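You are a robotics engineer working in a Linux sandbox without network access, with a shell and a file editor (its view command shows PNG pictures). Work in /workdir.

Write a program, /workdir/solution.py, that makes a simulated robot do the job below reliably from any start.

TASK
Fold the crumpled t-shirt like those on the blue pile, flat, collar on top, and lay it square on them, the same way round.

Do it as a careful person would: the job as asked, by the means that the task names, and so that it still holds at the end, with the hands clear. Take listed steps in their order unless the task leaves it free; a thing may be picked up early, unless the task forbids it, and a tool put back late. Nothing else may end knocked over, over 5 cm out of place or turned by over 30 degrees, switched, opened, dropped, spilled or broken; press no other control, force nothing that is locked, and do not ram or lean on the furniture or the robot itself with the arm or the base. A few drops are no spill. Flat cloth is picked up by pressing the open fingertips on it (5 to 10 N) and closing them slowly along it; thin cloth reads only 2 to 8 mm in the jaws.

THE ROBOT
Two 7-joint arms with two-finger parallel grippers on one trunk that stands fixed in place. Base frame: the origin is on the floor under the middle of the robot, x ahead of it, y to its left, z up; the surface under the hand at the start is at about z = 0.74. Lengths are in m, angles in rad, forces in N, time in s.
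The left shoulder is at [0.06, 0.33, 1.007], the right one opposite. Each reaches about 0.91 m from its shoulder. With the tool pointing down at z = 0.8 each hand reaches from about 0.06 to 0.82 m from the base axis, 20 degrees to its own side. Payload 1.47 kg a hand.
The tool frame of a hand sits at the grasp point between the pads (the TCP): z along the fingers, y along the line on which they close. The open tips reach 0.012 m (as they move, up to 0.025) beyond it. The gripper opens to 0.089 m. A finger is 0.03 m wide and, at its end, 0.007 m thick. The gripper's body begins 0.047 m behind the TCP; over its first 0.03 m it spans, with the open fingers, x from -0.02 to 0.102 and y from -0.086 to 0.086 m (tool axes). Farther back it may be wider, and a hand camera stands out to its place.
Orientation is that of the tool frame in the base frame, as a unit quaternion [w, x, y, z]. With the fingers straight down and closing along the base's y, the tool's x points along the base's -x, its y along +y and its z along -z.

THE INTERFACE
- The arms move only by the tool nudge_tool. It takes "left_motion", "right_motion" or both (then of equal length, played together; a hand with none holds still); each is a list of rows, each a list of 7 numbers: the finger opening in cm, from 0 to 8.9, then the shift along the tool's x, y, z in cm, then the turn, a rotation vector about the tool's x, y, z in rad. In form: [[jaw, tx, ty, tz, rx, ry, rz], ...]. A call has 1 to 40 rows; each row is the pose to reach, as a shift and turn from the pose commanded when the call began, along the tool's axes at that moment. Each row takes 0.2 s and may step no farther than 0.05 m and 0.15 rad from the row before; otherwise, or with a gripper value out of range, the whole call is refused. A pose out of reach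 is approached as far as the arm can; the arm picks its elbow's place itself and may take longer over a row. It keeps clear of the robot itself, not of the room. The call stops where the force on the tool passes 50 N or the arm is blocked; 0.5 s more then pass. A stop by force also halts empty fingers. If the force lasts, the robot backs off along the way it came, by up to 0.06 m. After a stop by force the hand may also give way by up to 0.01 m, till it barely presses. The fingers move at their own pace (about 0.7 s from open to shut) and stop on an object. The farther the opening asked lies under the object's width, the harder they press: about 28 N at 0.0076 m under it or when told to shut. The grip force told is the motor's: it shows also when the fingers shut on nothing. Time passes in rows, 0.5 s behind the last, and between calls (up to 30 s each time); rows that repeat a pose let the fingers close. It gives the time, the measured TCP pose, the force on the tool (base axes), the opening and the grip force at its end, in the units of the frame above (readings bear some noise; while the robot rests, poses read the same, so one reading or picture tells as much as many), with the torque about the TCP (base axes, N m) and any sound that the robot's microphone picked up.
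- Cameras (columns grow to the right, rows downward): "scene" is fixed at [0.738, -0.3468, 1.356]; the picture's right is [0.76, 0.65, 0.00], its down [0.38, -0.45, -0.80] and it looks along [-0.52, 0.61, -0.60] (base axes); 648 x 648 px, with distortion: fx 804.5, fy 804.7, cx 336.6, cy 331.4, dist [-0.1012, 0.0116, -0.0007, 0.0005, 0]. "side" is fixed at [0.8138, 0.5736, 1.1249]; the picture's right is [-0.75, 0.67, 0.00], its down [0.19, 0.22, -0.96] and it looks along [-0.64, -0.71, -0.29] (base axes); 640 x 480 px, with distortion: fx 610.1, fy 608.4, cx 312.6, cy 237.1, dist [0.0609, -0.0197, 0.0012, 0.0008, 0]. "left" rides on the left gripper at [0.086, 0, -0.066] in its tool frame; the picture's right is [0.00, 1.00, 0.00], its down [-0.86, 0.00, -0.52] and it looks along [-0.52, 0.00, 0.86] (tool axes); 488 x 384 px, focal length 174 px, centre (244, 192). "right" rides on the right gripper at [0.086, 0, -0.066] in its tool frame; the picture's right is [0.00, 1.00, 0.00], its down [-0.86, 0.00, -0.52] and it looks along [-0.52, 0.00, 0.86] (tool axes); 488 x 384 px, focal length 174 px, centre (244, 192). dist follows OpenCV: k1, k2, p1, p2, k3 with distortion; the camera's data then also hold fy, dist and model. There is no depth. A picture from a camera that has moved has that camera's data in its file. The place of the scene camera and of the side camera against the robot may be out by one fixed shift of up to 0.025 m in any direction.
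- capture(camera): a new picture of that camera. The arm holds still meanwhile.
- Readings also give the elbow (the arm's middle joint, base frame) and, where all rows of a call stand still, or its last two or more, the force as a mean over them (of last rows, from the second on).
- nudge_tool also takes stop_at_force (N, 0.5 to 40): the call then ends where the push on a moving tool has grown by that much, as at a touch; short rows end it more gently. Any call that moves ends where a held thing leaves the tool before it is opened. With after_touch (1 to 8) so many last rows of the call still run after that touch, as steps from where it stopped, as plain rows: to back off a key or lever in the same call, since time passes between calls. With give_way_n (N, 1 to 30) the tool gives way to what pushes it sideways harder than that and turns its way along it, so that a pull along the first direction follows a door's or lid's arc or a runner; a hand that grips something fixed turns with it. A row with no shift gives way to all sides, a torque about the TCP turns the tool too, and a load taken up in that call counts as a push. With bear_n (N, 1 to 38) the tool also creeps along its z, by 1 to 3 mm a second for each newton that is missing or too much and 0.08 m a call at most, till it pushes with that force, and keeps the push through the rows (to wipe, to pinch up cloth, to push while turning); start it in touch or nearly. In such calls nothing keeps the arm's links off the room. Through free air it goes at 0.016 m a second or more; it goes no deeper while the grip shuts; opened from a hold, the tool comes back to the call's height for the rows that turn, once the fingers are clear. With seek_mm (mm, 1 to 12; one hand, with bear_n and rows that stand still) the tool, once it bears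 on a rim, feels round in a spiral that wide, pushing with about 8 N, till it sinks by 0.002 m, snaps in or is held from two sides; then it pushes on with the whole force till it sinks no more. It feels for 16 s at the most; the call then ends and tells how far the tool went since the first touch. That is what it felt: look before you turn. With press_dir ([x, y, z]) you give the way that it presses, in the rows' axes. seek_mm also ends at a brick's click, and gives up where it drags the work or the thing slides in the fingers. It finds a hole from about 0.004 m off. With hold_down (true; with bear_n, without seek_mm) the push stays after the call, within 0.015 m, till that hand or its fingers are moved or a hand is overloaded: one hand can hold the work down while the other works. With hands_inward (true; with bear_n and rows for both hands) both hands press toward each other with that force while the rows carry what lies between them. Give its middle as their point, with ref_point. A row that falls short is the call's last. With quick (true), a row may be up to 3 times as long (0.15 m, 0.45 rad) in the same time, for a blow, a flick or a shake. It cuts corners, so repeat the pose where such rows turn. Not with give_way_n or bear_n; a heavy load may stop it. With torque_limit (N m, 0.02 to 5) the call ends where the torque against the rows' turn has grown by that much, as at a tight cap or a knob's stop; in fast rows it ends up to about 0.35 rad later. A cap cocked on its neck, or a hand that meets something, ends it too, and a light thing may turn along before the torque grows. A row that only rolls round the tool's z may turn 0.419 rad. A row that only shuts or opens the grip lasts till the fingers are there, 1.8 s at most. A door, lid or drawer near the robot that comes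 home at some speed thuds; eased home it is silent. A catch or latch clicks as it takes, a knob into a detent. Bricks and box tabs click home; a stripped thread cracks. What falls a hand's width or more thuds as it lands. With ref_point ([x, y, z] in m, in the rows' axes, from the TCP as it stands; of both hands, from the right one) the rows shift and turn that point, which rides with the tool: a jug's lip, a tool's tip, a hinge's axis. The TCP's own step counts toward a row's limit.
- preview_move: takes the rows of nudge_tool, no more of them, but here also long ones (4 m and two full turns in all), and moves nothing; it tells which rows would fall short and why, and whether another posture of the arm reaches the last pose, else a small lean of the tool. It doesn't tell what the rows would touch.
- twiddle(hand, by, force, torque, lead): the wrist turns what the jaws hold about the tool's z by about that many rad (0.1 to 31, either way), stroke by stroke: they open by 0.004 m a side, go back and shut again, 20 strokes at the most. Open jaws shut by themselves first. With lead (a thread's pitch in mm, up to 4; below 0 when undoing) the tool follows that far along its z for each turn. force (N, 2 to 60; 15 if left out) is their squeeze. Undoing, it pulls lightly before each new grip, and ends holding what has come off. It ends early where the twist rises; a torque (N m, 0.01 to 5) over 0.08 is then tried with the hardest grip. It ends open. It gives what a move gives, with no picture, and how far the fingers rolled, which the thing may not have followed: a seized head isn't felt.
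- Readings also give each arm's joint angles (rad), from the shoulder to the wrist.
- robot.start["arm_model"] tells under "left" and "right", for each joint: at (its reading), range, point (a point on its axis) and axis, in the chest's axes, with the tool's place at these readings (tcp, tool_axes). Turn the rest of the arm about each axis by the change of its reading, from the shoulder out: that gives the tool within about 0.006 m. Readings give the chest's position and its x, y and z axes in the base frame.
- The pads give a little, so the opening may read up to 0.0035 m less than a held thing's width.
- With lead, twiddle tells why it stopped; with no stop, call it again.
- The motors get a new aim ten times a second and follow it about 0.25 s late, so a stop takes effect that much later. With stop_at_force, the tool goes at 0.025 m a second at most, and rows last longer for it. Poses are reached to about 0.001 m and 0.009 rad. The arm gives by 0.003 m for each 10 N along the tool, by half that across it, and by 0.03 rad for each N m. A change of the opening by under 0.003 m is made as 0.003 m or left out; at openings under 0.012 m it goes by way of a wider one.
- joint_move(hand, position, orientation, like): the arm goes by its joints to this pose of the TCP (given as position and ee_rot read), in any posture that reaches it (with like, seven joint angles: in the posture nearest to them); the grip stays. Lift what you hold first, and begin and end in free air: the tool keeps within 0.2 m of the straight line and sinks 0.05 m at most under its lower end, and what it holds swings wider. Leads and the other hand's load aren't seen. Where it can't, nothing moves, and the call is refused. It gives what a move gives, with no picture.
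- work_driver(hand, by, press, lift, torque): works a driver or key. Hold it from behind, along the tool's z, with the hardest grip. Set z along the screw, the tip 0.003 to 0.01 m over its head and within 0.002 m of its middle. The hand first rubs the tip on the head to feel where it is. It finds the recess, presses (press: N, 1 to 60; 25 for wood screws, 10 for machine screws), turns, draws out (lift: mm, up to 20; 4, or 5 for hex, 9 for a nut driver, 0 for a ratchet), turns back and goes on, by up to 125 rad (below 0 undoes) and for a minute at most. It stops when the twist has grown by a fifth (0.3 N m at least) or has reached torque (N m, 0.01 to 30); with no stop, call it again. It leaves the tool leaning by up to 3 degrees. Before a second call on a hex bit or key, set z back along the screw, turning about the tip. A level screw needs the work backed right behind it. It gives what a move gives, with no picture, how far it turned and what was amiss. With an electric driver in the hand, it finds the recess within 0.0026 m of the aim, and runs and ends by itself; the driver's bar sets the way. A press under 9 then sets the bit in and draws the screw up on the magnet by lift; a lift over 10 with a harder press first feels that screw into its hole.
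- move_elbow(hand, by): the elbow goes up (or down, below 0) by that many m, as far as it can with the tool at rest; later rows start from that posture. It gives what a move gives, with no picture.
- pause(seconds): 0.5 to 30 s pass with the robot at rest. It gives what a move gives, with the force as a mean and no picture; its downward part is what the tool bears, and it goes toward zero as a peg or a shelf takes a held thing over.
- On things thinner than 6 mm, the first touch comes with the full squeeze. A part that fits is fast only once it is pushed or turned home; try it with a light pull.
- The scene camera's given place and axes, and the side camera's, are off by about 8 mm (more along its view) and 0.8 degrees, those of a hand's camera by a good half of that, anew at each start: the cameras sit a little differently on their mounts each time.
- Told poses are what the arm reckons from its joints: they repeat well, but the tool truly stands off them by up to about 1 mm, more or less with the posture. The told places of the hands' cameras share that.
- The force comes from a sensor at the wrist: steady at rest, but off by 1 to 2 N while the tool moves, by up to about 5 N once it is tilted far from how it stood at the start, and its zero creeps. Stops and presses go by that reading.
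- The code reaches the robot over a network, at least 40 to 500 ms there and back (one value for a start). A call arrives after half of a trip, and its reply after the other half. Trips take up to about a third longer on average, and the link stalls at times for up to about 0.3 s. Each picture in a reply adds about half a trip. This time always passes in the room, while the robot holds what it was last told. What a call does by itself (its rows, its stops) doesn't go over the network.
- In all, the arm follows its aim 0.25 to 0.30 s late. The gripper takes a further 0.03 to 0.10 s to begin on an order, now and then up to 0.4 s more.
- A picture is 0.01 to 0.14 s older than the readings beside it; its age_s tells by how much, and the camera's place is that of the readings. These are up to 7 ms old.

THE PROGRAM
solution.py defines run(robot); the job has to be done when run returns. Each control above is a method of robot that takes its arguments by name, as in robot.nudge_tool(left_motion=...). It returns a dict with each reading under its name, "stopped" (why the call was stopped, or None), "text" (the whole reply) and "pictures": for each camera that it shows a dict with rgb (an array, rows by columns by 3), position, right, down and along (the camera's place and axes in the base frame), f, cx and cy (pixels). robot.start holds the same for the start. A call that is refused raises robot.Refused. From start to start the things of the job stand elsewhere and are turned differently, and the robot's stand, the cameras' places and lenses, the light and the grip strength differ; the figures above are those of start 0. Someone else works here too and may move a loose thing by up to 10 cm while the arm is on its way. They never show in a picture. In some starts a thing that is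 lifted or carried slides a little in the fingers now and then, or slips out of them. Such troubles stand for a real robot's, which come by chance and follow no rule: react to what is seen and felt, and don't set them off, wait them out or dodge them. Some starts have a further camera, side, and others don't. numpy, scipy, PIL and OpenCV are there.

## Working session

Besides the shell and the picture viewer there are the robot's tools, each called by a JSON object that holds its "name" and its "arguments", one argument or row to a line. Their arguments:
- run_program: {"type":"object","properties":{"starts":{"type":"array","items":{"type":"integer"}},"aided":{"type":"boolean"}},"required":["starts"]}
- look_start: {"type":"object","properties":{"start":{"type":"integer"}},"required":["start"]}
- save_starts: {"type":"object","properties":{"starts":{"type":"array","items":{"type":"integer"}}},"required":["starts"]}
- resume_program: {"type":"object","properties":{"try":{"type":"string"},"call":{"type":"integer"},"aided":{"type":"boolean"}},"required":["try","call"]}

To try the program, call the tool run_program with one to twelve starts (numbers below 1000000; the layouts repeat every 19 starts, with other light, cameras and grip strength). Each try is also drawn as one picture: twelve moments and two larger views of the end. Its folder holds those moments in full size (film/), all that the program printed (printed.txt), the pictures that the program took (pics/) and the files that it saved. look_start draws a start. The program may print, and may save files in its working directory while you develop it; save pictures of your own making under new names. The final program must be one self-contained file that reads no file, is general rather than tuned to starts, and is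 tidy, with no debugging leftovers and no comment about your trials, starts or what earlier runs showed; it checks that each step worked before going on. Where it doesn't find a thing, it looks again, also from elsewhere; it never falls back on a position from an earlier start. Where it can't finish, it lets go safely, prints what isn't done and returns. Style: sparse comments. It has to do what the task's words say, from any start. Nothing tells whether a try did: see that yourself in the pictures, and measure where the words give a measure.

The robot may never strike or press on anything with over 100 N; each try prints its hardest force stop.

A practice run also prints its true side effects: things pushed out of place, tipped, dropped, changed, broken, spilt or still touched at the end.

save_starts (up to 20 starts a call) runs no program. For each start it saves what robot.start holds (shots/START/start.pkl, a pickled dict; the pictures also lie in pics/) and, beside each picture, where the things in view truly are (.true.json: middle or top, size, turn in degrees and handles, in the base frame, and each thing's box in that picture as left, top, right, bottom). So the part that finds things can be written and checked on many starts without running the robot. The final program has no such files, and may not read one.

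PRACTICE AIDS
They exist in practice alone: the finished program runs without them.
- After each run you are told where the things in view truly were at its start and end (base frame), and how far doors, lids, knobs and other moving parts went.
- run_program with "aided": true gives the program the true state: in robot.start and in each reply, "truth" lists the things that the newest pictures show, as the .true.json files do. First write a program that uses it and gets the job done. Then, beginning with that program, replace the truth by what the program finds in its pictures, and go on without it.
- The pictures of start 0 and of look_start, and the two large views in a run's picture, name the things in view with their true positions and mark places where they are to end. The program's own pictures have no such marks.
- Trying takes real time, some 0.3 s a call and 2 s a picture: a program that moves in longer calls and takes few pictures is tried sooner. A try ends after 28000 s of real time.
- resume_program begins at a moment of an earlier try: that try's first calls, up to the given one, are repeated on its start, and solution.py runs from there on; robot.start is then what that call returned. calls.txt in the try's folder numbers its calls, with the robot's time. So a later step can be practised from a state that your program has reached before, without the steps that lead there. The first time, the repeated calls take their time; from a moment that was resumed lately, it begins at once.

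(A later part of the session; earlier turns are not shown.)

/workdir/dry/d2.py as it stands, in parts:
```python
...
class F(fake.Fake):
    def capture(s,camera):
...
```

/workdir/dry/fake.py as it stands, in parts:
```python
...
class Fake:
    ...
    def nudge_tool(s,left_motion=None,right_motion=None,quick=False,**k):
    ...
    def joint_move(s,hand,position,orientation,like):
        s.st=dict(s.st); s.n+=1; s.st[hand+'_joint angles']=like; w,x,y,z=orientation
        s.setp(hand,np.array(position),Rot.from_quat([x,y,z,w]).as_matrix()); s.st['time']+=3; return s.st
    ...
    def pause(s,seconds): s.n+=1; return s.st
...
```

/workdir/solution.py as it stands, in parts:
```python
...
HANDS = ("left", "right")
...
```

View /workdir/viz/a.png

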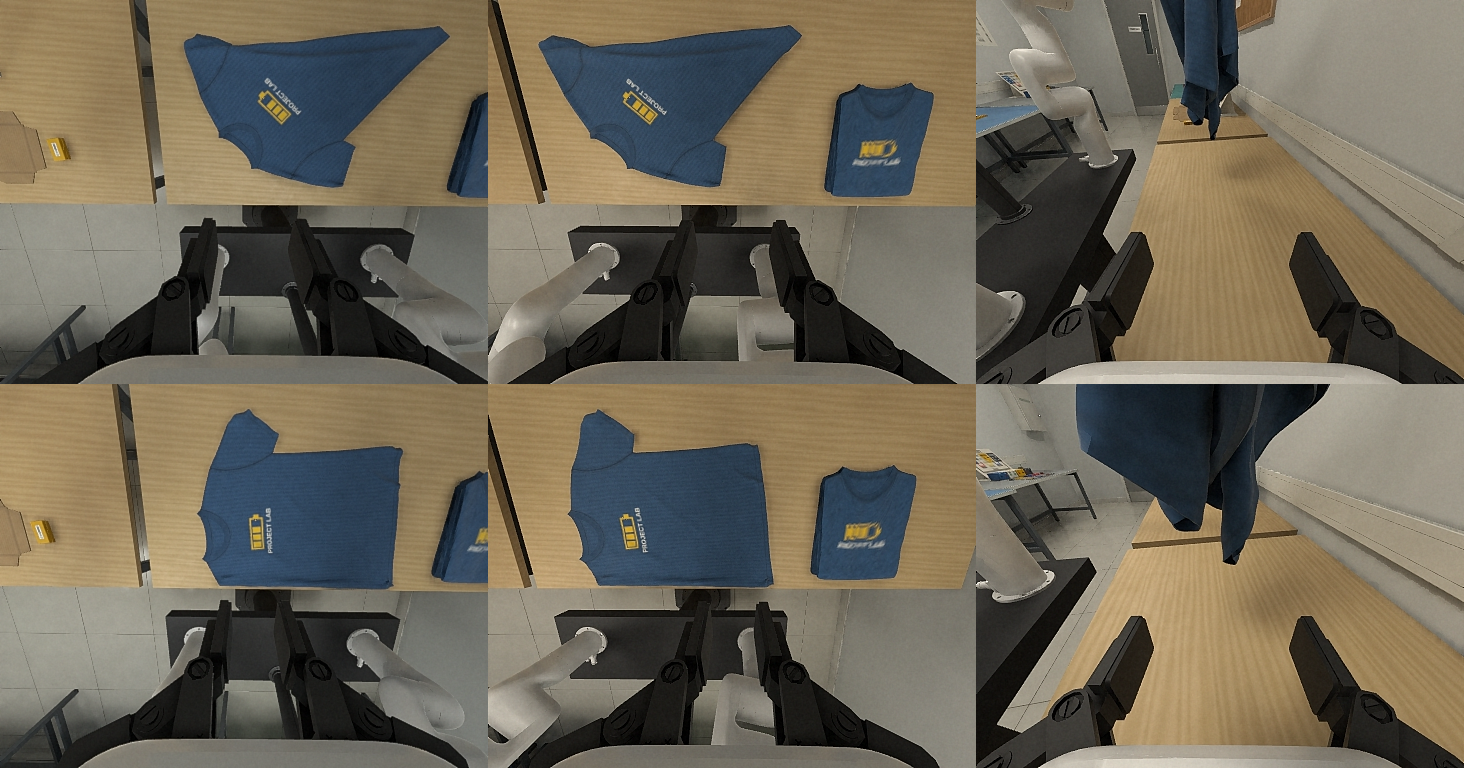

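View /workdir/viz/b.png

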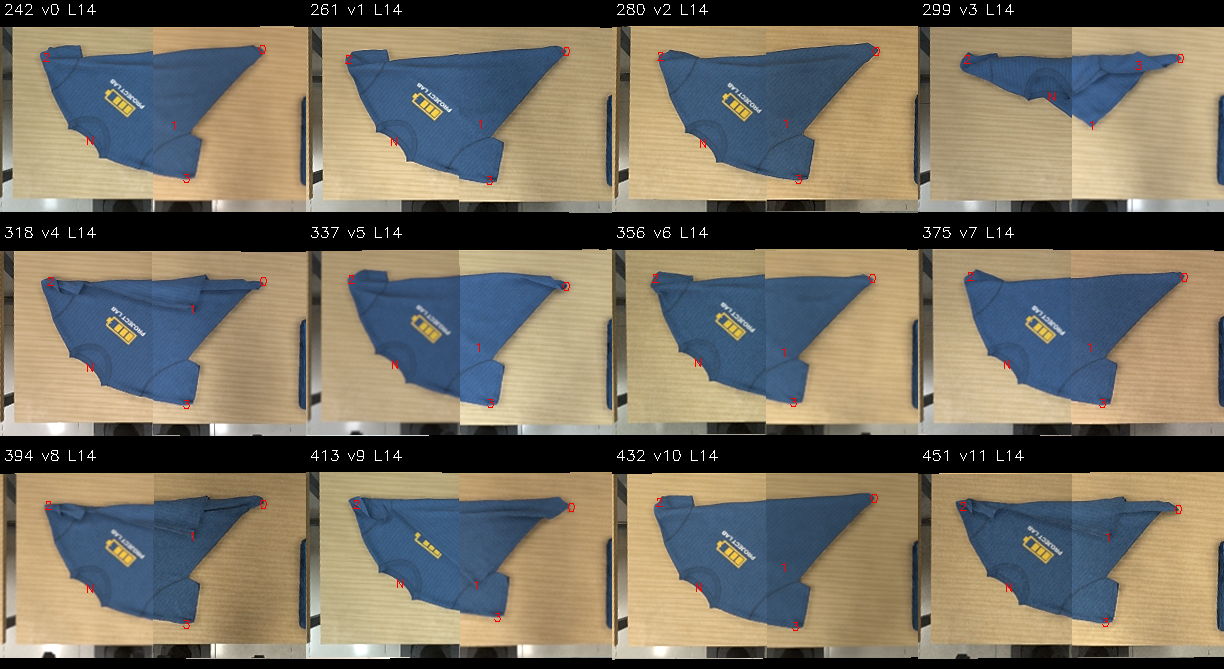

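```bash
cd /workdir; grep -H "STOP" runs/00[78]_*/log.txt runs/010_*/log.txt | sed 's/log.txt://; s/runs\///' | cut -c1-150 | grep -v "stop_at_force" | head -40; echo; for s in 299 451 413; do echo == $s; grep -A2 -E '^#(5|13|14|15|22|23|24|33|34|35) ' runs/008_start$s/log.txt | grep -E "^#|jaw" | cut -c1-110 | awk '{printf "%s\n",$0}' | sed -E 's/ +/ /g' | grep -oE "^#[0-9]+|(left|right)|jaw [0-9.e-]+" | tr '\n' ' '; echo; done
```

```text
008_start337/#47 t=121.4 real=1768 nudge24 {} STOP stopped in row 16 (left hand): the held thing left the tool; the commanded pose is now the measured
008_start451/#24 t=66.5 real=817 nudge22 {} STOP stopped in row 5 (right hand): the held thing left the tool; the commanded pose is now the measured o
010_start527/#42 t=97.3 real=1589 nudge6 {'bear_n': 10} STOP stopped in row 5 (left hand): the force on the tool passed its limit at 50 N (the reading
010_start622/#54 t=108.7 real=1827 nudge20 {} STOP stopped in row 3 (right hand): the held thing left the tool; the commanded pose is now the measured
010_start641/#53 t=138.7 real=2078 nudge6 {'bear_n': 10} STOP stopped in row 4 (left hand): the force on the tool passed its limit at 50 N (the readin
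010_start641/#65 t=172.6 real=2241 nudge4 {} STOP stopped in row 4 (right hand): the held thing left the tool; the commanded pose is now the measured 
010_start660/#53 t=139.2 real=2082 nudge6 {'bear_n': 8} STOP stopped in row 4 (right hand): the held thing left the tool; the commanded pose is now th
010_start679/#52 t=125.7 real=1939 nudge3 {} STOP stopped in row 3 (right hand): the force on the tool passed its limit at 50 N (the readings are from
010_start679/#54 t=130.4 real=1976 nudge20 {} STOP stopped in row 3 (right hand): the held thing left the tool; the commanded pose is now the measured

== 299
#5 left jaw 0.004 #13 right jaw 0.004 #14 left jaw 0.004 right jaw 0.004 #15 left jaw 0.004 right jaw 0.004 #22 left jaw 0.04 right jaw 0.04 #23 left jaw 0.04 right jaw 0.04 #24 left jaw 0.0 right jaw 0.0 #33 left jaw 0.04 right jaw 0.04 #34 left jaw 0.0 right jaw 0.0 #35 left jaw 0.0 right jaw 0.0 
== 451
#5 left jaw 0.005 #13 right jaw 0.003 #14 left jaw 0.004 right jaw 0.003 #15 left jaw 0.004 right jaw 0.003 #22 left jaw 0.04 right jaw 0.04 #23 left jaw 0.003 right jaw 0.007 #24 right left left jaw 0.003 right jaw 0.0 #33 left jaw 0.04 right jaw 0.04 #34 left jaw 0.04 right jaw 0.04 #35 left jaw 0.0 right jaw 0.0 
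== 413
#5 left jaw 0.004 #13 right jaw 0.004 #14 left jaw 0.003 right jaw 0.004 #15 left jaw 0.003 right jaw 0.004 #22 left jaw 0.04 right jaw 0.04 #23 left jaw 0.002 right jaw 0.003 #24 left jaw 0.002 right jaw 0.003 #33 left jaw 0.04 right jaw 0.04 #34 left jaw 0.003 right jaw 0.0 #35 left jaw 0.003 right jaw 0.0 
```

```bash
cd /workdir; cat dry/fake.py; cat dry/d2.py; cat viz/common.py; python3 -c "
import pickle
s=pickle.load(open('shots/0/start.pkl','rb')); print(s.keys()); print({k:(v if k!='rgb' else v.shape) for k,v in s['pictures']['right'].items()})
"; cat shots/0/pics/000_right.true.json | head -c 1500
```

```text
import pickle, numpy as np, sys, json, copy
from scipy.spatial.transform import Rotation as Rot
class Refused(Exception): pass
class Fake:
    Refused=Refused
    def __init__(s,i,Arm):
        s.start=pickle.load(open(f'/workdir/shots/{i}/start.pkl','rb'))
        s.start['truth']=json.load(open(f'/workdir/shots/{i}/pics/000_right.true.json'))['things']+json.load(open(f'/workdir/shots/{i}/pics/000_left.true.json'))['things']
        s.st=dict(s.start); s.arm={h:Arm(s.start,h) for h in ('left','right')}; s.n=0
    def setp(s,h,p,R):
        q,e=s.arm[h].ik(p,R,s.st[h+'_joint angles'],n=30)
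        if e>0.004:
            s.bad=getattr(s,'bad',{})
            if e>s.bad.get((s.n,h),(0,))[0]: s.bad[(s.n,h)]=(round(e,3),p.round(2).tolist(),q.round(1).tolist())
            q2,e2=s.arm[h].ik(p,R)
            if e2<e: q=q2
        x,y,z,w=Rot.from_matrix(R).as_quat(); s.st[h+'_position']=p.tolist(); s.st[h+'_ee_rot']=[w,x,y,z]; s.st[h+'_joint angles']=q.tolist()
    def nudge_tool(s,left_motion=None,right_motion=None,quick=False,**k):
        s.st=dict(s.st); s.n+=1
        for h,m in (('left',left_motion),('right',right_motion)):
            if m is None: continue
            assert 1<=len(m)<=40
            p0=np.array(s.st[h+'_position']); w,x,y,z=s.st[h+'_ee_rot']; R0=Rot.from_quat([x,y,z,w]).as_matrix()
            lp,lR=p0,R0; f=3 if quick else 1
            for r in m:
                p=p0+R0@np.array(r[1:4])/100; R=R0@Rot.from_rotvec(r[4:]).as_matrix()
                assert 0<=r[0]<=8.9
                assert np.linalg.norm(p-lp)<=0.05*f and Rot.from_matrix(lR.T@R).magnitude()<=0.15*f,(np.linalg.norm(p-lp),Rot.from_matrix(lR.T@R).magnitude())
                s.setp(h,p,R); lp,lR=p,R
            s.st[h+'_opening']=max(0.004,m[-1][0]/100); n=len(m)
        s.st['time']=round(s.st['time']+0.2*n+0.8,1)
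        return s.st
    def joint_move(s,hand,position,orientation,like):
        s.st=dict(s.st); s.n+=1; s.st[hand+'_joint angles']=like; w,x,y,z=orientation
        s.setp(hand,np.array(position),Rot.from_quat([x,y,z,w]).as_matrix()); s.st['time']+=3; return s.st
    def capture(s,camera): s.n+=1; return s.st
    def pause(s,seconds): s.n+=1; return s.st
if __name__=='__main__':
    sys.path.insert(0,'/workdir'); import solution
    for i in sys.argv[1:]:
        f=Fake(int(i),solution.Arm); solution.run(f); print(i,'time',f.st['time'])
import sys; sys.path.insert(0,'/workdir'); sys.path.insert(0,'/workdir/dry')
import solution, fake, numpy as np
class F(fake.Fake):
    def capture(s,camera):
        s.n+=1; s.k=getattr(s,'k',0)+1
        T={1:([[.567,-.073,.916],[.567,0,1.155],[.54,.07,1.675],[.5,.07,1.0]],[0,0,0]),
           3:([[.78,.40,.74],[.55,.06,.74],[.77,-.38,.74],[.33,.12,.74]],[.47,-.23,.74])}
        half=([[.78,.40,.74],[.6,.06,.74],[.77,-.38,.74],[.33,.12,.74]],[.72,.21,.74])
        if s.v>=8: T[5]=([[.78,.30,.74],[.33,.31,.74],[.20,-.19,.74],[.6,-.1,.74]],[.56,-.35,.74]); T[8]=half
        else: T[6]=half
        if s.k in T: s.T=T[s.k]
        r=dict(s.st); r['truth']=[dict(name='blue t-shirt',own_corners=s.T[0],neck=s.T[1],lies_open=0,top_z=0)]
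        p=dict(s.start['pictures']['right']); p['rgb']=p['rgb']*0; r['pictures']={camera:p}
        s.st=dict(s.st); s.st.pop('truth',None)
        return r
for v in (0,1,4,8,9):
    f=F(14,solution.Arm); f.sid=14+19*(12+v); f.v=v; solution.run(f); print(v,f.sid,f.st['time'],list(getattr(f,'bad',{}).items())[:5])
import pickle, json, numpy as np, cv2
from PIL import Image
def project(pic, P):
    d=np.asarray(P,float)-np.asarray(pic['position'])
    z=d@np.asarray(pic['along']); x=d@np.asarray(pic['right'])/z; y=d@np.asarray(pic['down'])/z
    if pic.get('dist') is not None:
        k1,k2,p1,p2,k3=pic['dist']; r2=x*x+y*y; g=1+k1*r2+k2*r2**2+k3*r2**3
        x,y=x*g+2*p1*x*y+p2*(r2+2*x*x), y*g+p1*(r2+2*y*y)+2*p2*x*y
        z=np.where(r2>1,-1,z)
    return pic['cx']+pic['f']*x, pic['cy']+pic.get('fy',pic['f'])*y, z
def ortho(pic,z,xr,yr,res=0.002):
    xs=np.arange(xr[1],xr[0],-res); ys=np.arange(yr[1],yr[0],-res)
    X,Y=np.meshgrid(xs,ys,indexing='ij')
    u,v,d=project(pic,np.stack([X,Y,np.full_like(X,z)],-1))
    u=np.where(d>0.01,u,-10); 
    return cv2.remap(pic['rgb'],u.astype('f4'),v.astype('f4'),cv2.INTER_CUBIC)
def grid(im,xr,yr,res=0.002,step=0.1):
    im=im.copy()
    for x in np.arange(np.ceil(xr[0]/step)*step,xr[1],step):
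        r=int((xr[1]-x)/res); cv2.line(im,(0,r),(12,r),(255,0,0),1); cv2.putText(im,f'{x:.1f}',(14,r+4),0,0.4,(255,0,0),1)
        for y in np.arange(np.ceil(yr[0]/step)*step,yr[1],step):
            cv2.circle(im,(int((yr[1]-y)/res),r),1,(255,0,0),-1)
    for y in np.arange(np.ceil(yr[0]/step)*step,yr[1],step):
        c=int((yr[1]-y)/res); cv2.putText(im,f'{y:.1f}',(c-12,12),0,0.4,(255,0,0),1)
    return im
dict_keys(['stopped', 'text', 'time', 'left_position', 'left_ee_rot', 'left_contact_force', 'left_moment', 'left_opening', 'left_grasp_force', 'left_joint angles', 'left_elbow', 'right_position', 'right_ee_rot', 'right_contact_force', 'right_moment', 'right_opening', 'right_grasp_force', 'right_joint angles', 'right_elbow', 'chest position', 'chest axes', 'pictures', 'arm_model'])
{'position': array([ 0.286 , -0.1218,  1.1409]), 'right': array([2.e-04, 1.e+00, 7.e-04]), 'down': array([ 8.553e-01, -5.000e-04,  5.182e-01]), 'along': array([ 5.182e-01,  5.000e-04, -8.553e-01]), 'f': 173.5, 'cx': 244.0, 'cy': 192.0, 'age_s': 0.045, 'rgb': (384, 488, 3)}
{"time_s": 0.0, "things": [{"name": "blue t-shirt", "centre": [0.582, 0.138, 0.787], "corners": [[0.482, 0.208, 0.758], [0.569, 0.01, 0.826], [0.684, 0.077, 0.766], [0.585, 0.271, 0.742]], "top_z": 0.869, "own_corners": [[0.658, 0.099, 0.741], [0.637, 0.147, 0.741], [0.549, 0.258, 0.741], [0.653, 0.21, 0.741]], "lies_open": 0.12, "neck": [0.602, 0.146, 0.838], "box": [291, 177, 385, 248]}, {"name": "folded blue t-shirt", "centre": [0.554, -0.374, 0.769], "size": [0.286, 0.372, 0.02], "yaw": -89.0, "tilt": 0, "foot_top_z": [0.76, 0.779], "box": [63, 134, 208, 247]}, {"name": "folded blue t-shirt", "centre": [0.571, -0.369, 0.749], "size": [0.286, 0.372, 0.02], "yaw": -91.0, "tilt": 0, "foot_top_z": [0.736, 0.762], "box":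 [78, 134, 209, 240]}]}
```

```bash
mkdir -p /workdir/src/p && cd /workdir/src/p && cat > 1_base.py <<'EOF'
"""Folds the crumpled t-shirt and lays it on the pile of folded ones.

The shirt is hung up by two corners and drawn out flat, folded in half over a
line held taut between the hands, and lowered onto the pile in an S that turns
both sides under. The pile is slid to where both hands reach it, and back again.
"""
import cv2
import numpy as np
from scipy.optimize import least_squares
from scipy.spatial import cKDTree
from scipy.spatial.transform import Rotation, Slerp

LEFT, RIGHT = HANDS = ("left", "right")
SIDE = {LEFT: 1.0, RIGHT: -1.0}
OTHER = {LEFT: RIGHT, RIGHT: LEFT}
QUARTER = np.pi / 2
TABLE = 0.74
OPEN = 8.9
CAMERA = np.array([0.086, 0.0, -0.066])


class Trouble(Exception):
    pass


def vec(*values):
    return np.array(values, float)


def at(xy, z):
    return vec(xy[0], xy[1], z)


def unit(angle):
    return vec(np.cos(angle), np.sin(angle))


def heading(v):
    return float(np.arctan2(v[1], v[0]))


def norm(v):
    return float(np.linalg.norm(v))


def wrap(angle, half=np.pi):
    return (angle + half) % (2 * half) - half


def turn(rotvec):
    return Rotation.from_rotvec(rotvec).as_matrix()


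def rotvec(matrix):
    return Rotation.from_matrix(matrix).as_rotvec()


def tool(yaw=0.0, tilt=0.0):
    """Fingers down, the camera towards yaw; tilt swings the fingers that way too."""
    return turn([0, 0, yaw]) @ turn([0, -tilt, 0]) @ np.diag([1.0, -1.0, -1.0])


class Frame:
    """A place and a heading on the table."""

    def __init__(self, origin, angle):
        self.origin, self.angle = np.array(origin[:2], float), float(angle)
        self.axes = np.array([unit(angle), unit(angle + QUARTER)])

    def __call__(self, *point):
        return self.world(vec(*point))

    def world(self, points):
        return self.origin + points @ self.axes

    def local(self, points):
        return (points - self.origin) @ self.axes.T


class Arm:
    HAND, WRIST_OFFSET = 0.247, 0.076
    NEAREST, FARTHEST = 0.205, 0.61

    def __init__(self, start, hand):
        model, chest = start["arm_model"][hand], np.array(start["chest position"])
        self.at, self.limits = np.array(model["at"]), np.array(model["range"])
        self.points, self.axes = np.array(model["point"]) + chest, np.array(model["axis"])
        self.axes /= np.linalg.norm(self.axes, axis=1)[:, None]
        self.tcp, self.tool = np.array(model["tcp"]) + chest, np.array(model["tool_axes"]).T
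        self.shoulder = self.points[0]

    def forward(self, joints):
        turns = turn(self.axes * (joints - self.at)[:, None])
        R, shift = np.eye(3), np.zeros(3)
        points, axes = np.empty((7, 3)), np.empty((7, 3))
        for i in range(7):
            points[i], axes[i] = R @ self.points[i] + shift, R @ self.axes[i]
            R = R @ turns[i]
            shift = points[i] - R @ self.points[i]
        return R @ self.tcp + shift, R @ self.tool, points, axes

    def posture(self, p, R):
        """Joint angles for a pose, with the elbow up."""
        joints = vec(self.axes[0, 2] * self.bearing(p - self.HAND * R[:, 2]), 0, 0, 1.6, 0, 1, 0)
        for _ in range(40):
            p1, R1, points, axes = self.forward(joints)
            miss = np.r_[p - p1, 0.3 * rotvec(R @ R1.T)]
            J = np.vstack([np.cross(axes, p1 - points).T, 0.3 * axes.T])
            inverse = J.T @ np.linalg.inv(J @ J.T + (1e-4 + 0.02 * norm(miss)) * np.eye(6))
            step = inverse @ miss - 0.3 * joints[2] * (np.eye(7) - inverse @ J)[:, 2]
            joints = np.clip(joints + step * min(1, 0.5 / (np.abs(step).max() + 1e-9)),
                             self.limits[:, 0] + 0.08, self.limits[:, 1] - 0.08)
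        return joints

    def bearing(self, p):
        return heading(p[:2] - self.shoulder[:2])

    def strain(self, p, R):
        """How far the wrist would be outside the range that the arm can give it."""
        wrist = p - self.HAND * R[:, 2] - self.shoulder
        along = wrist @ R[:, 2]
        span = np.hypot(np.sqrt(max(wrist @ wrist - along ** 2, 0)) - self.WRIST_OFFSET, along)
        return max(span - self.FARTHEST, self.NEAREST - span, 0.0)

    def leanings(self, p, R):
        axis = at(unit(self.bearing(p) - QUARTER), 0)
        way = 1 if norm(p - self.HAND * R[:, 2] - self.shoulder) > 0.45 else -1
        return [turn(axis * way * lean) @ R for lean in np.arange(0, 1.9, 0.04)]

    def eased(self, p, R):
        """R, leant by as little as it takes to reach p."""
        return min(self.leanings(p, R), key=lambda Q: round(self.strain(p, Q), 3))


class Hands:
    def __init__(self, robot):
        self.robot, self.state = robot, robot.start
        self.arms = {hand: Arm(robot.start, hand) for hand in HANDS}
        self.jaws = {hand: min(OPEN, 100 * self.opening(hand)) for hand in HANDS}
        self.mounts = {hand: np.zeros(6) for hand in HANDS}

    def position(self, hand):
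        return np.array(self.state[hand + "_position"], float)

    def rotation(self, hand):
        return Rotation.from_quat(np.roll(self.state[hand + "_ee_rot"], -1)).as_matrix()

    def opening(self, hand):
        return self.state[hand + "_opening"]

    def holds(self, hand):
        return self.jaws[hand] == 0 and self.opening(hand) > 0.0012

    def rows(self, hand, poses):
        p0, R0 = self.position(hand), self.rotation(hand)
        return [[float(jaw), *(100 * R0.T @ (p - p0)).tolist(), *rotvec(R0.T @ R).tolist()]
                for p, R, jaw in poses]

    def play(self, paths, **options):
        for first in range(0, len(next(iter(paths.values()))), 40):
            part = {hand: poses[first:first + 40] for hand, poses in paths.items()}
            motions = {hand + "_motion": self.rows(hand, poses) for hand, poses in part.items()}
            self.state = self.robot.nudge_tool(**motions, **options)
            self.jaws.update({hand: poses[-1][2] for hand, poses in part.items()})
            why = self.state["stopped"]
            if why and ("stop_at_force" not in options or "left the tool" in why):
                raise Trouble(why)

    def follow(self, ways, step=0.045, jaw=None, **options):
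        """Takes each hand through its list of poses, in step with the other."""
        if step > 0.05:
            options["quick"] = True
        points = {h: np.array([self.position(h)] + [p for p, _ in way]) for h, way in ways.items()}
        turns = {h: Rotation.from_matrix([self.rotation(h)] + [R for _, R in way])
                 for h, way in ways.items()}
        costs = [np.maximum(np.linalg.norm(np.diff(points[h], axis=0), axis=1) / step,
                            (turns[h][:-1].inv() * turns[h][1:]).magnitude() / max(3 * step, 0.1))
                 for h in ways]
        knots = np.r_[0, np.cumsum(np.max(costs, axis=0) + 1e-3)]
        times = np.linspace(0, knots[-1], int(np.ceil(knots[-1])) + 1)[1:]
        paths = {}
        for h in ways:
            places = np.array([np.interp(times, knots, column) for column in points[h].T]).T
            width = self.jaws[h] if jaw is None else jaw
            paths[h] = [(p, R, width) for p, R in zip(places, Slerp(knots, turns[h])(times).as_matrix())]
        self.play(paths, **options)

    def go(self, goals, step=0.11, **options):
        self.follow({hand: [pose] for hand, pose in goals.items()}, step, **options)

    def pose(self, hand, p, R):
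        return p, self.arms[hand].eased(p, R)

    def jump(self, hand, p, R):
        like = self.arms[hand].posture(p, R)
        quaternion = np.roll(Rotation.from_matrix(R).as_quat(), 1)
        try:
            self.state = self.robot.joint_move(hand=hand, position=p.tolist(),
                                               orientation=quaternion.tolist(), like=like.tolist())
        except self.robot.Refused:
            self.go({hand: (p, R)})

    def grip(self, hands, *widths, **options):
        self.play({h: [(self.position(h), self.rotation(h), w) for w in widths] for h in hands}, **options)

    def wait(self, seconds):
        self.state = self.robot.pause(seconds=seconds)

    def view(self, hand):
        return View(self.robot.capture(camera=hand)["pictures"][hand], self.mounts[hand])

    def aim(self, hand, target, distance, yaw=0.0):
        """A pose that has the target in the middle of the picture's part above the fingers."""
        arm, R = self.arms[hand], tool(yaw, 0.17)
        poses = [(target - Q @ (distance * vec(-0.17, 0, 0.985) + CAMERA), Q)
                 for Q in arm.leanings(at(target, target[2] + distance), R)]
        return min(poses, key=lambda pose: round(arm.strain(*pose), 3))


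EOF
cat > 2_vision.py <<'EOF'
CELL = 0.002
CORNER = vec(0.0, -1.3)
GRID = np.stack(np.meshgrid(np.arange(0, 1.2, CELL), np.arange(0, 2.6, CELL), indexing="ij"), -1) + CORNER
FREE_ROWS = 212


def disc(radius):
    return cv2.getStructuringElement(cv2.MORPH_ELLIPSE, (2 * radius + 1,) * 2)


def outlines(mask, least=0.004):
    """The outer outlines in a plan, anticlockwise, the largest first."""
    found = cv2.findContours(mask.astype(np.uint8), cv2.RETR_EXTERNAL, cv2.CHAIN_APPROX_NONE)[0]
    found = [c[:, 0, ::-1] * CELL + CORNER for c in found]
    return sorted((c if area(c) > 0 else c[::-1] for c in found if abs(area(c)) > least),
                  key=area, reverse=True)


def area(outline):
    return cv2.contourArea(outline.astype(np.float32), True)


def middle(outline):
    m = cv2.moments(outline.astype(np.float32))
    return vec(m["m10"], m["m01"]) / m["m00"]


def filled(outline):
    cells = np.round((outline - CORNER)[:, ::-1] / CELL).astype(np.int32)
    return cv2.fillPoly(np.zeros(GRID.shape[:2], np.uint8), [cells], 1)


def depth_in(outline, points):
    polygon = outline.astype(np.float32)
    return np.array([cv2.pointPolygonTest(polygon, (float(x), float(y)), True) for x, y in points])


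def resampled(outline, step=0.006):
    """Evenly spaced points of an anticlockwise outline, and the outward normals there."""
    closed = np.vstack([outline, outline[:1]])
    length = np.r_[0, np.cumsum(np.linalg.norm(np.diff(closed, axis=0), axis=1))]
    marks = np.arange(0, length[-1], step)
    points = np.array([np.interp(marks, length, column) for column in closed.T]).T
    chords = np.roll(points, -2, 0) - np.roll(points, 2, 0)
    chords /= np.linalg.norm(chords, axis=1)[:, None] + 1e-9
    return points, chords[:, ::-1] * (1, -1)


class View:
    def __init__(self, picture, mount):
        self.picture = picture
        self.place(mount)
        self.rgb = cv2.GaussianBlur(picture["rgb"].astype(np.float32), (0, 0), 0.6) + 4
        self.blueness = np.log(self.rgb[..., 2] / self.rgb[..., 0])

    def place(self, mount):
        axes = np.array([self.picture[name] for name in ("right", "down", "along")]).T
        self.eye = np.array(self.picture["position"]) + axes @ mount[:3]
        self.axes = axes @ turn(mount[3:])
        self.centre, self.focal = vec(self.picture["cx"], self.picture["cy"]), self.picture["f"]

    def pixel(self, points):
        seen = (points - self.eye) @ self.axes
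        return self.centre + self.focal * seen[..., :2] / np.maximum(seen[..., 2:], 1e-3)

    def ray(self, pixel):
        direction = self.axes @ np.r_[(pixel - self.centre) / self.focal, 1]
        return direction / norm(direction)

    def plan(self, image, z):
        """The image as a map of the plane at height z; zero where it isn't seen."""
        pixels = self.pixel(np.dstack([GRID, np.full(GRID.shape[:2], z)])).astype(np.float32)
        return cv2.remap(image[:FREE_ROWS], np.clip(pixels, -9, 999), None, cv2.INTER_LINEAR)

    def cloth(self, z):
        blueness = self.plan(self.blueness, z)
        sure = cv2.morphologyEx((blueness > 0.3).astype(np.uint8), cv2.MORPH_OPEN, disc(1))
        return cv2.dilate(sure, disc(3)) & (blueness > 0.02)

    def wood(self):
        return (self.plan(self.blueness, TABLE) < -0.25).astype(np.uint8)

    def emblem(self, outline, z):
        """The middle and the area of the yellow print within an outline."""
        inside = cv2.erode(filled(outline), disc(8))
        weight = np.clip(0.1 - self.plan(self.blueness, z), 0, 0.7) * inside
        size = np.count_nonzero(weight > 0.4) * CELL ** 2
        return np.tensordot(weight, GRID, 2) / (weight.sum() + 1e-9), size


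class Oblong:
    """The oblong that fits an outline; its frame's x points to the end nearest to angle."""

    def __init__(self, outline, angle):
        points, normals = resampled(outline, 0.004)
        box = cv2.minAreaRect((1000 * outline).astype(np.float32))
        angle += wrap(np.radians(box[2]) - angle, QUARTER / 2)
        for _ in range(3):
            frame = Frame(middle(outline), angle)
            local, facing = frame.local(points), normals @ frame.axes.T
            sides = [local[(way * facing[:, 1] > 0.9) & (way * local[:, 1] > 0)] for way in (-1, 1)]
            sides = [side for side in sides if len(side) > 10]
            angle += np.mean([np.arctan(np.polyfit(*side.T, 1)[0]) for side in sides] or [0])
        low, high = local.min(0), local.max(0)
        if len(sides) == 2:
            low[1], high[1] = (np.median(side[:, 1]) for side in sides)
        self.frame = Frame(frame.world((low + high) / 2), frame.angle)
        self.outline, (self.length, self.width) = outline, high - low
        self.fill = area(outline) / (self.length * self.width)

    def notch(self, end):
        """How deep the outline dips in the middle of one end, as it does at a collar."""
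        x, y = (self.frame.local(self.outline) * (end, 1)).T
        centre = x[(np.abs(y) < 0.02) & (x > 0)]
        return x[np.abs(y) < 0.1].max() - centre.max() if len(centre) else 0.0


def calibrate(sightings, guess):
    """How a hand's camera sits on its mount, from its views of one mark."""
    def misses(values):
        for view, _ in sightings:
            view.place(values[:6])
        errors = [(view.pixel(values[6:]) - pixel) / 0.4 for view, pixel in sightings]
        return np.r_[np.ravel(errors), values[:3] / 0.004, values[3:6] / 0.006]

    values = least_squares(misses, np.r_[np.zeros(6), guess], loss="soft_l1", x_scale=0.005).x
    misses(values)
    return values[:6], values[6:]


EOF
cat > dev.py <<'EOF'

# ---------------------------------------------------------------- dev harness
import os, time, pickle, sys, traceback
LOGF = open('log.txt', 'a')
def log(*a):
    print(*[np.round(x, 3).tolist() if isinstance(x, (np.ndarray, float, np.floating)) else x for x in a], file=LOGF, flush=True)
class Spy:
    def __init__(s, robot):
        s.r = robot; s.start = dict(robot.start); s.Refused = robot.Refused; s.n = 0; s.t0 = time.time(); s.truth = robot.start.get('truth'); s.tag = ''
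        if 'arm_model' not in s.start: s.start['arm_model'] = pickle.load(open('/workdir/shots/0/start.pkl', 'rb'))['arm_model']
        s.st = s.start
    def __getattr__(s, name):
        def call(**k):
            f = sys._getframe(1); names = []
            while f and len(names) < 9:
                if f.f_code.co_name not in ('play', 'follow', 'go', 'view', 'call', 'move', 'run', 'grip', 'wait', 'jump', 'attempt', 'work') and f.f_code.co_filename == call.__code__.co_filename: names.append(f.f_code.co_name)
                f = f.f_back
            who = '<'.join(names[:3])
            try: r = getattr(s.r, name)(**k)
            except s.Refused as e: log('REFUSED', name, who, str(e)[:200]); raise
            s.n += 1
            if name == 'capture':
                s.truth = r.get('truth'); cam = k['camera']
                pickle.dump((r['pictures'][cam], s.truth, {a: b for a, b in s.st.items() if a not in ('pictures', 'text', 'arm_model')}, getattr(s, 'mounts', {}).get(cam)), open(f'cap_{s.n:03d}_{cam}_{s.tag or names[0]}.pkl', 'wb'))
                log(f'#{s.n} capture {cam} {who}')
                for t in s.truth or []:
                    if t['name'] == 'blue t-shirt': log('     truth', t['own_corners'], t['neck'], t['lies_open'], t['top_z'])
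                    elif 'folded' in t['name'] and t['centre'][2] > 0.76: log('     pile', t['centre'], t['yaw'])
                return r
            if name == 'preview_move': log('   preview', r['text'][:200]); return r
            opts = {a: b for a, b in k.items() if 'motion' not in a and a not in ('position', 'orientation', 'like')}
            rows = len(k.get('left_motion') or k.get('right_motion') or [])
            log(f"#{s.n} t={r['time']} real={time.time()-s.t0:.0f} {name[:5]}{rows} {who} {opts}", 'STOP ' + r['stopped'][:110] if r['stopped'] else '')
            for h in HANDS:
                m = k.get(h + '_motion')
                if m or k.get('hand') == h:
                    R0 = Rotation.from_quat(np.roll(s.st[h + '_ee_rot'], -1)).as_matrix()
                    goal = np.array(s.st[h + '_position']) + R0 @ np.array(m[-1][1:4]) / 100 if m else np.array(k.get('position', r[h + '_position']))
                    e = norm(goal - r[h + '_position'])
                    log('    ', h, np.array(r[h + '_position']), f'ERR={e:.3f}' if e > 0.012 and not r['stopped'] and 'bear_n' not in k else '', 'F', r[h + '_contact_force'], 'jaw', r[h + '_opening'], np.round(r[h + '_joint angles'], 1).tolist())
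            s.st = r
            return r
        return call
def start_number(robot):
    d = os.getcwd()
    return int(d.split('start')[-1].split('_')[0]) if 'start' in d else robot.sid
EOF
cat > e5.py <<'EOF'
def run(robot):
    spy = Spy(robot); hands = Hands(spy); spy.mounts = hands.mounts
    for h in HANDS: hands.jump(h, vec(0.36, 0.3 * SIDE[h], 1.32), tool(0, 0.4))
    spy.tag = 'survey'
    views = [hands.view(h) for h in HANDS]
    view = views[1]
    blobs = [Oblong(o, 0) for o in outlines(view.cloth(0.76), 0.02)]
    log([(b.frame.origin.round(3), round(b.length, 3), round(b.width, 3), round(b.fill, 2)) for b in blobs])
    pile = min(blobs, key=lambda b: abs(area(b.outline) - 0.115))
    z = 0.78
    mark = at(view.emblem(pile.outline, z)[0], z)
    sight = [(view, view.pixel(mark))]
    spy.tag = 'cal'
    for dist, yaw, side in ((0.5, 0, -0.25), (0.22, 0, 0), (0.32, 1.0, 0.12), (0.32, -0.6, -0.1), (0.45, -QUARTER, 0)):
        hands.go({RIGHT: hands.aim(RIGHT, mark + at(side * unit(yaw + QUARTER), 0), dist, yaw)})
        view = hands.view(RIGHT)
        m, size = view.emblem(mark[:2] + 0.09 * vec((1, 1), (-1, 1), (-1, -1), (1, -1)), z)
        sight.append((view, view.pixel(at(m, z)))); log('mark', m, size * 1e4)
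    mount, mark = calibrate(sight, mark)
    hands.mounts[RIGHT] = mount
    log('CAL', mount[:3] * 1000, np.degrees(mount[3:]), mark, [np.round(v.pixel(mark) - p, 1).tolist() for v, p in sight])
    o = min(outlines(view.cloth(0.768), 0.02), key=lambda o: norm(middle(o) - mark[:2])); pile = Oblong(o, 0)
    T = [t for t in spy.truth if 'folded' in t['name'] and t['centre'][2] > 0.76][0]
    log('PILE', pile.frame.origin - T['centre'][:2], mark[:2] - T['centre'][:2], np.degrees(pile.frame.angle), T['yaw'], pile.length, pile.width, pile.fill, pile.notch(1), pile.notch(-1))
    heap = min((o for o in outlines(views[0].cloth(0.79), 0.02) if middle(o)[1] > pile.frame.origin[1] + 0.25), key=lambda o: middle(o)[1])
    c = middle(heap)
    hands.go({LEFT: hands.aim(LEFT, at(c + (0, 0.06), 0.76), 0.4, 0)})
    spy.tag = 'heap'; hands.view(LEFT)
    hands.go({LEFT: hands.aim(LEFT, at(c + (0, 0.2), 0.76), 0.4, 0)})
    spy.tag = 'heap2'; hands.view(LEFT)
EOF
cat 1_base.py 2_vision.py dev.py e5.py > /workdir/solution.py; cd /workdir; python3 -c "import solution"; rm -f log.txt
```

```text
(no output)
```

{"name": "run_program", "arguments": {
  "starts": [0,1,2,4,5,6,7,8,9,14,16,17],
  "aided": true
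}}

```text
start 0: the program ran to its end; ended at 26 s after 18 calls; force stops 0; side effects: none; picture: runs/011_start0/film.png
truly, at the start (base frame, m): blue t-shirt middle [0.582, 0.138, 0.787], its own corners (two of the hem, then the upper outer ends) [[0.658, 0.099, 0.741], [0.637, 0.147, 0.741], [0.549, 0.258, 0.741], [0.653, 0.21, 0.741]], the middle of its top edge [0.602, 0.146, 0.838], 12% lying open; folded blue t-shirt middle [0.554, -0.374, 0.769], turned -89.0 degrees; folded blue t-shirt middle [0.571, -0.369, 0.749], turned -91.0 degrees
truly, at the end (base frame, m): blue t-shirt middle [0.582, 0.138, 0.787], its own corners (two of the hem, then the upper outer ends) [[0.658, 0.099, 0.741], [0.637, 0.147, 0.741], [0.549, 0.258, 0.741], [0.653, 0.21, 0.741]], the middle of its top edge [0.602, 0.146, 0.838], 12% lying open; folded blue t-shirt middle [0.554, -0.374, 0.769], turned -89.0 degrees; folded blue t-shirt middle [0.571, -0.369, 0.749], turned -91.0 degrees

start 1: the program ran to its end; ended at 22 s after 18 calls; force stops 0; side effects: none; picture: runs/011_start1/film.png
truly, at the start (base frame, m): blue t-shirt middle [0.471, 0.232, 0.787], its own corners (two of the hem, then the upper outer ends) [[0.555, 0.217, 0.741], [0.522, 0.257, 0.741], [0.405, 0.338, 0.741], [0.519, 0.322, 0.741]], the middle of its top edge [0.488, 0.246, 0.838], 12% lying open; folded blue t-shirt middle [0.454, -0.274, 0.769], turned -89.0 degrees; folded blue t-shirt middle [0.471, -0.269, 0.749], turned -91.0 degrees
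truly, at the end (base frame, m): blue t-shirt middle [0.471, 0.232, 0.787], its own corners (two of the hem, then the upper outer ends) [[0.555, 0.217, 0.741], [0.522, 0.257, 0.741], [0.405, 0.338, 0.741], [0.519, 0.322, 0.741]], the middle of its top edge [0.488, 0.246, 0.838], 12% lying open; folded blue t-shirt middle [0.454, -0.274, 0.769], turned -89.0 degrees; folded blue t-shirt middle [0.471, -0.269, 0.749], turned -91.0 degrees

start 2: the program ran to its end; ended at 28 s after 18 calls; force stops 0; side effects: none; picture: runs/011_start2/film.png
truly, at the start (base frame, m): blue t-shirt middle [0.397, -0.071, 0.787], its own corners (two of the hem, then the upper outer ends) [[0.468, -0.117, 0.741], [0.453, -0.068, 0.741], [0.377, 0.053, 0.741], [0.475, -0.006, 0.741]], the middle of its top edge [0.417, -0.065, 0.838], 12% lying open; folded blue t-shirt middle [0.404, -0.524, 0.769], turned -89.0 degrees; folded blue t-shirt middle [0.421, -0.519, 0.749], turned -91.0 degrees
truly, at the end (base frame, m): blue t-shirt middle [0.397, -0.071, 0.787], its own corners (two of the hem, then the upper outer ends) [[0.468, -0.117, 0.741], [0.453, -0.068, 0.741], [0.377, 0.053, 0.741], [0.475, -0.006, 0.741]], the middle of its top edge [0.417, -0.065, 0.838], 12% lying open; folded blue t-shirt middle [0.404, -0.524, 0.769], turned -89.0 degrees; folded blue t-shirt middle [0.421, -0.519, 0.749], turned -91.0 degrees

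start 4: the program ran to its end; ended at 25 s after 18 calls; force stops 0; side effects: none; picture: runs/011_start4/film.png
truly, at the start (base frame, m): blue t-shirt middle [0.593, -0.148, 0.787], its own corners (two of the hem, then the upper outer ends) [[0.649, -0.212, 0.741], [0.648, -0.16, 0.741], [0.607, -0.024, 0.741], [0.685, -0.107, 0.741]], the middle of its top edge [0.614, -0.148, 0.838], 12% lying open
truly, at the end (base frame, m): blue t-shirt middle [0.593, -0.148, 0.787], its own corners (two of the hem, then the upper outer ends) [[0.649, -0.212, 0.741], [0.648, -0.16, 0.741], [0.607, -0.024, 0.741], [0.685, -0.107, 0.741]], the middle of its top edge [0.614, -0.148, 0.838], 12% lying open; folded blue t-shirt middle [0.554, -0.574, 0.769], turned -89.0 degrees; folded blue t-shirt middle [0.571, -0.569, 0.749], turned -91.0 degrees

start 5: the program ran to its end; ended at 22 s after 18 calls; force stops 0; side effects: none; picture: runs/011_start5/film.png
truly, at the start (base frame, m): blue t-shirt middle [0.591, 0.223, 0.787], its own corners (two of the hem, then the upper outer ends) [[0.675, 0.208, 0.741], [0.642, 0.248, 0.741], [0.526, 0.33, 0.741], [0.639, 0.313, 0.741]], the middle of its top edge [0.608, 0.237, 0.838], 12% lying open
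truly, at the end (base frame, m): blue t-shirt middle [0.591, 0.223, 0.787], its own corners (two of the hem, then the upper outer ends) [[0.675, 0.208, 0.741], [0.642, 0.248, 0.741], [0.526, 0.33, 0.741], [0.639, 0.313, 0.741]], the middle of its top edge [0.608, 0.237, 0.838], 12% lying open; folded blue t-shirt middle [0.554, -0.274, 0.769], turned -89.0 degrees; folded blue t-shirt middle [0.571, -0.269, 0.749], turned -91.0 degrees

start 6: the program ran to its end; ended at 21 s after 18 calls; force stops 0; side effects: none; picture: runs/011_start6/film.png
truly, at the start (base frame, m): blue t-shirt middle [0.447, -0.18, 0.787], its own corners (two of the hem, then the upper outer ends) [[0.511, -0.236, 0.741], [0.503, -0.185, 0.741], [0.444, -0.055, 0.741], [0.533, -0.127, 0.741]], the middle of its top edge [0.468, -0.177, 0.838], 12% lying open
truly, at the end (base frame, m): blue t-shirt middle [0.447, -0.18, 0.787], its own corners (two of the hem, then the upper outer ends) [[0.511, -0.236, 0.741], [0.503, -0.185, 0.741], [0.444, -0.055, 0.741], [0.533, -0.127, 0.741]], the middle of its top edge [0.468, -0.177, 0.838], 12% lying open; folded blue t-shirt middle [0.504, -0.624, 0.769], turned -89.0 degrees; folded blue t-shirt middle [0.521, -0.619, 0.749], turned -91.0 degrees

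start 7: the program ran to its end; ended at 25 s after 18 calls; force stops 0; side effects: none; picture: runs/011_start7/film.png
truly, at the start (base frame, m): blue t-shirt middle [0.48, -0.046, 0.787], its own corners (two of the hem, then the upper outer ends) [[0.551, -0.093, 0.741], [0.536, -0.043, 0.741], [0.461, 0.078, 0.741], [0.558, 0.018, 0.741]], the middle of its top edge [0.5, -0.04, 0.838], 12% lying open
truly, at the end (base frame, m): blue t-shirt middle [0.48, -0.046, 0.787], its own corners (two of the hem, then the upper outer ends) [[0.551, -0.093, 0.741], [0.536, -0.043, 0.741], [0.461, 0.078, 0.741], [0.558, 0.018, 0.741]], the middle of its top edge [0.5, -0.04, 0.838], 12% lying open; folded blue t-shirt middle [0.454, -0.474, 0.769], turned -89.0 degrees; folded blue t-shirt middle [0.471, -0.469, 0.749], turned -91.0 degrees

start 8: the program ran to its end; ended at 23 s after 18 calls; force stops 0; side effects: none; picture: runs/011_start8/film.png
truly, at the start (base frame, m): blue t-shirt middle [0.47, -0.309, 0.787], its own corners (two of the hem, then the upper outer ends) [[0.546, -0.347, 0.741], [0.526, -0.3, 0.741], [0.436, -0.189, 0.741], [0.54, -0.236, 0.741]], the middle of its top edge [0.49, -0.301, 0.838], 12% lying open; folded blue t-shirt middle [0.454, -0.724, 0.769], turned -89.0 degrees; folded blue t-shirt middle [0.471, -0.719, 0.749], turned -91.0 degrees
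truly, at the end (base frame, m): blue t-shirt middle [0.47, -0.309, 0.787], its own corners (two of the hem, then the upper outer ends) [[0.546, -0.347, 0.741], [0.526, -0.3, 0.741], [0.436, -0.189, 0.741], [0.54, -0.236, 0.741]], the middle of its top edge [0.49, -0.301, 0.838], 12% lying open; folded blue t-shirt middle [0.454, -0.724, 0.769], turned -89.0 degrees; folded blue t-shirt middle [0.471, -0.719, 0.749], turned -91.0 degrees

start 9: the program ran to its end; ended at 22 s after 18 calls; force stops 0; side effects: none; picture: runs/011_start9/film.png
truly, at the start (base frame, m): blue t-shirt middle [0.436, -0.358, 0.787], its own corners (two of the hem, then the upper outer ends) [[0.517, -0.383, 0.741], [0.489, -0.34, 0.741], [0.383, -0.245, 0.741], [0.494, -0.275, 0.741]], the middle of its top edge [0.454, -0.347, 0.838], 12% lying open; folded blue t-shirt middle [0.454, -0.774, 0.769], turned -89.0 degrees; folded blue t-shirt middle [0.471, -0.769, 0.749], turned -91.0 degrees
truly, at the end (base frame, m): blue t-shirt middle [0.436, -0.358, 0.787], its own corners (two of the hem, then the upper outer ends) [[0.517, -0.383, 0.741], [0.489, -0.34, 0.741], [0.383, -0.245, 0.741], [0.494, -0.275, 0.741]], the middle of its top edge [0.454, -0.347, 0.838], 12% lying open; folded blue t-shirt middle [0.454, -0.774, 0.769], turned -89.0 degrees; folded blue t-shirt middle [0.471, -0.769, 0.749], turned -91.0 degrees

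start 14: the program ran to its end; ended at 28 s after 18 calls; force stops 0; side effects: none; picture: runs/011_start14/film.png
truly, at the start (base frame, m): blue t-shirt middle [0.516, -0.257, 0.787], its own corners (two of the hem, then the upper outer ends) [[0.589, -0.3, 0.741], [0.572, -0.252, 0.741], [0.491, -0.134, 0.741], [0.591, -0.189, 0.741]], the middle of its top edge [0.536, -0.25, 0.838], 12% lying open; folded blue t-shirt middle [0.504, -0.674, 0.769], turned -89.0 degrees; folded blue t-shirt middle [0.521, -0.669, 0.749], turned -91.0 degrees
truly, at the end (base frame, m): blue t-shirt middle [0.516, -0.257, 0.787], its own corners (two of the hem, then the upper outer ends) [[0.589, -0.3, 0.741], [0.572, -0.252, 0.741], [0.491, -0.134, 0.741], [0.591, -0.189, 0.741]], the middle of its top edge [0.536, -0.25, 0.838], 12% lying open; folded blue t-shirt middle [0.504, -0.674, 0.769], turned -89.0 degrees; folded blue t-shirt middle [0.521, -0.669, 0.749], turned -91.0 degrees

start 16: the program ran to its end; ended at 23 s after 18 calls; force stops 0; side effects: none; picture: runs/011_start16/film.png
truly, at the start (base frame, m): blue t-shirt middle [0.448, -0.16, 0.787], its own corners (two of the hem, then the upper outer ends) [[0.512, -0.216, 0.741], [0.504, -0.165, 0.741], [0.445, -0.035, 0.741], [0.534, -0.107, 0.741]], the middle of its top edge [0.469, -0.157, 0.838], 12% lying open; folded blue t-shirt middle [0.404, -0.674, 0.769], turned -89.0 degrees; folded blue t-shirt middle [0.421, -0.669, 0.749], turned -91.0 degrees
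truly, at the end (base frame, m): blue t-shirt middle [0.448, -0.16, 0.787], its own corners (two of the hem, then the upper outer ends) [[0.512, -0.216, 0.741], [0.504, -0.165, 0.741], [0.445, -0.035, 0.741], [0.534, -0.107, 0.741]], the middle of its top edge [0.469, -0.157, 0.838], 12% lying open; folded blue t-shirt middle [0.404, -0.674, 0.769], turned -89.0 degrees; folded blue t-shirt middle [0.421, -0.669, 0.749], turned -91.0 degrees

start 17: the program ran to its end; ended at 23 s after 18 calls; force stops 0; side effects: none; picture: runs/011_start17/film.png
truly, at the start (base frame, m): blue t-shirt middle [0.349, 0.5, 0.787], its own corners (two of the hem, then the upper outer ends) [[0.402, 0.433, 0.741], [0.403, 0.485, 0.741], [0.369, 0.623, 0.741], [0.443, 0.536, 0.741]], the middle of its top edge [0.37, 0.499, 0.838], 12% lying open; folded blue t-shirt middle [0.404, -0.024, 0.769], turned -89.0 degrees; folded blue t-shirt middle [0.421, -0.019, 0.749], turned -91.0 degrees
truly, at the end (base frame, m): blue t-shirt middle [0.349, 0.5, 0.787], its own corners (two of the hem, then the upper outer ends) [[0.402, 0.433, 0.741], [0.403, 0.485, 0.741], [0.369, 0.623, 0.741], [0.443, 0.536, 0.741]], the middle of its top edge [0.37, 0.499, 0.838], 12% lying open; folded blue t-shirt middle [0.404, -0.024, 0.769], turned -89.0 degrees; folded blue t-shirt middle [0.421, -0.019, 0.749], turned -91.0 degrees
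```

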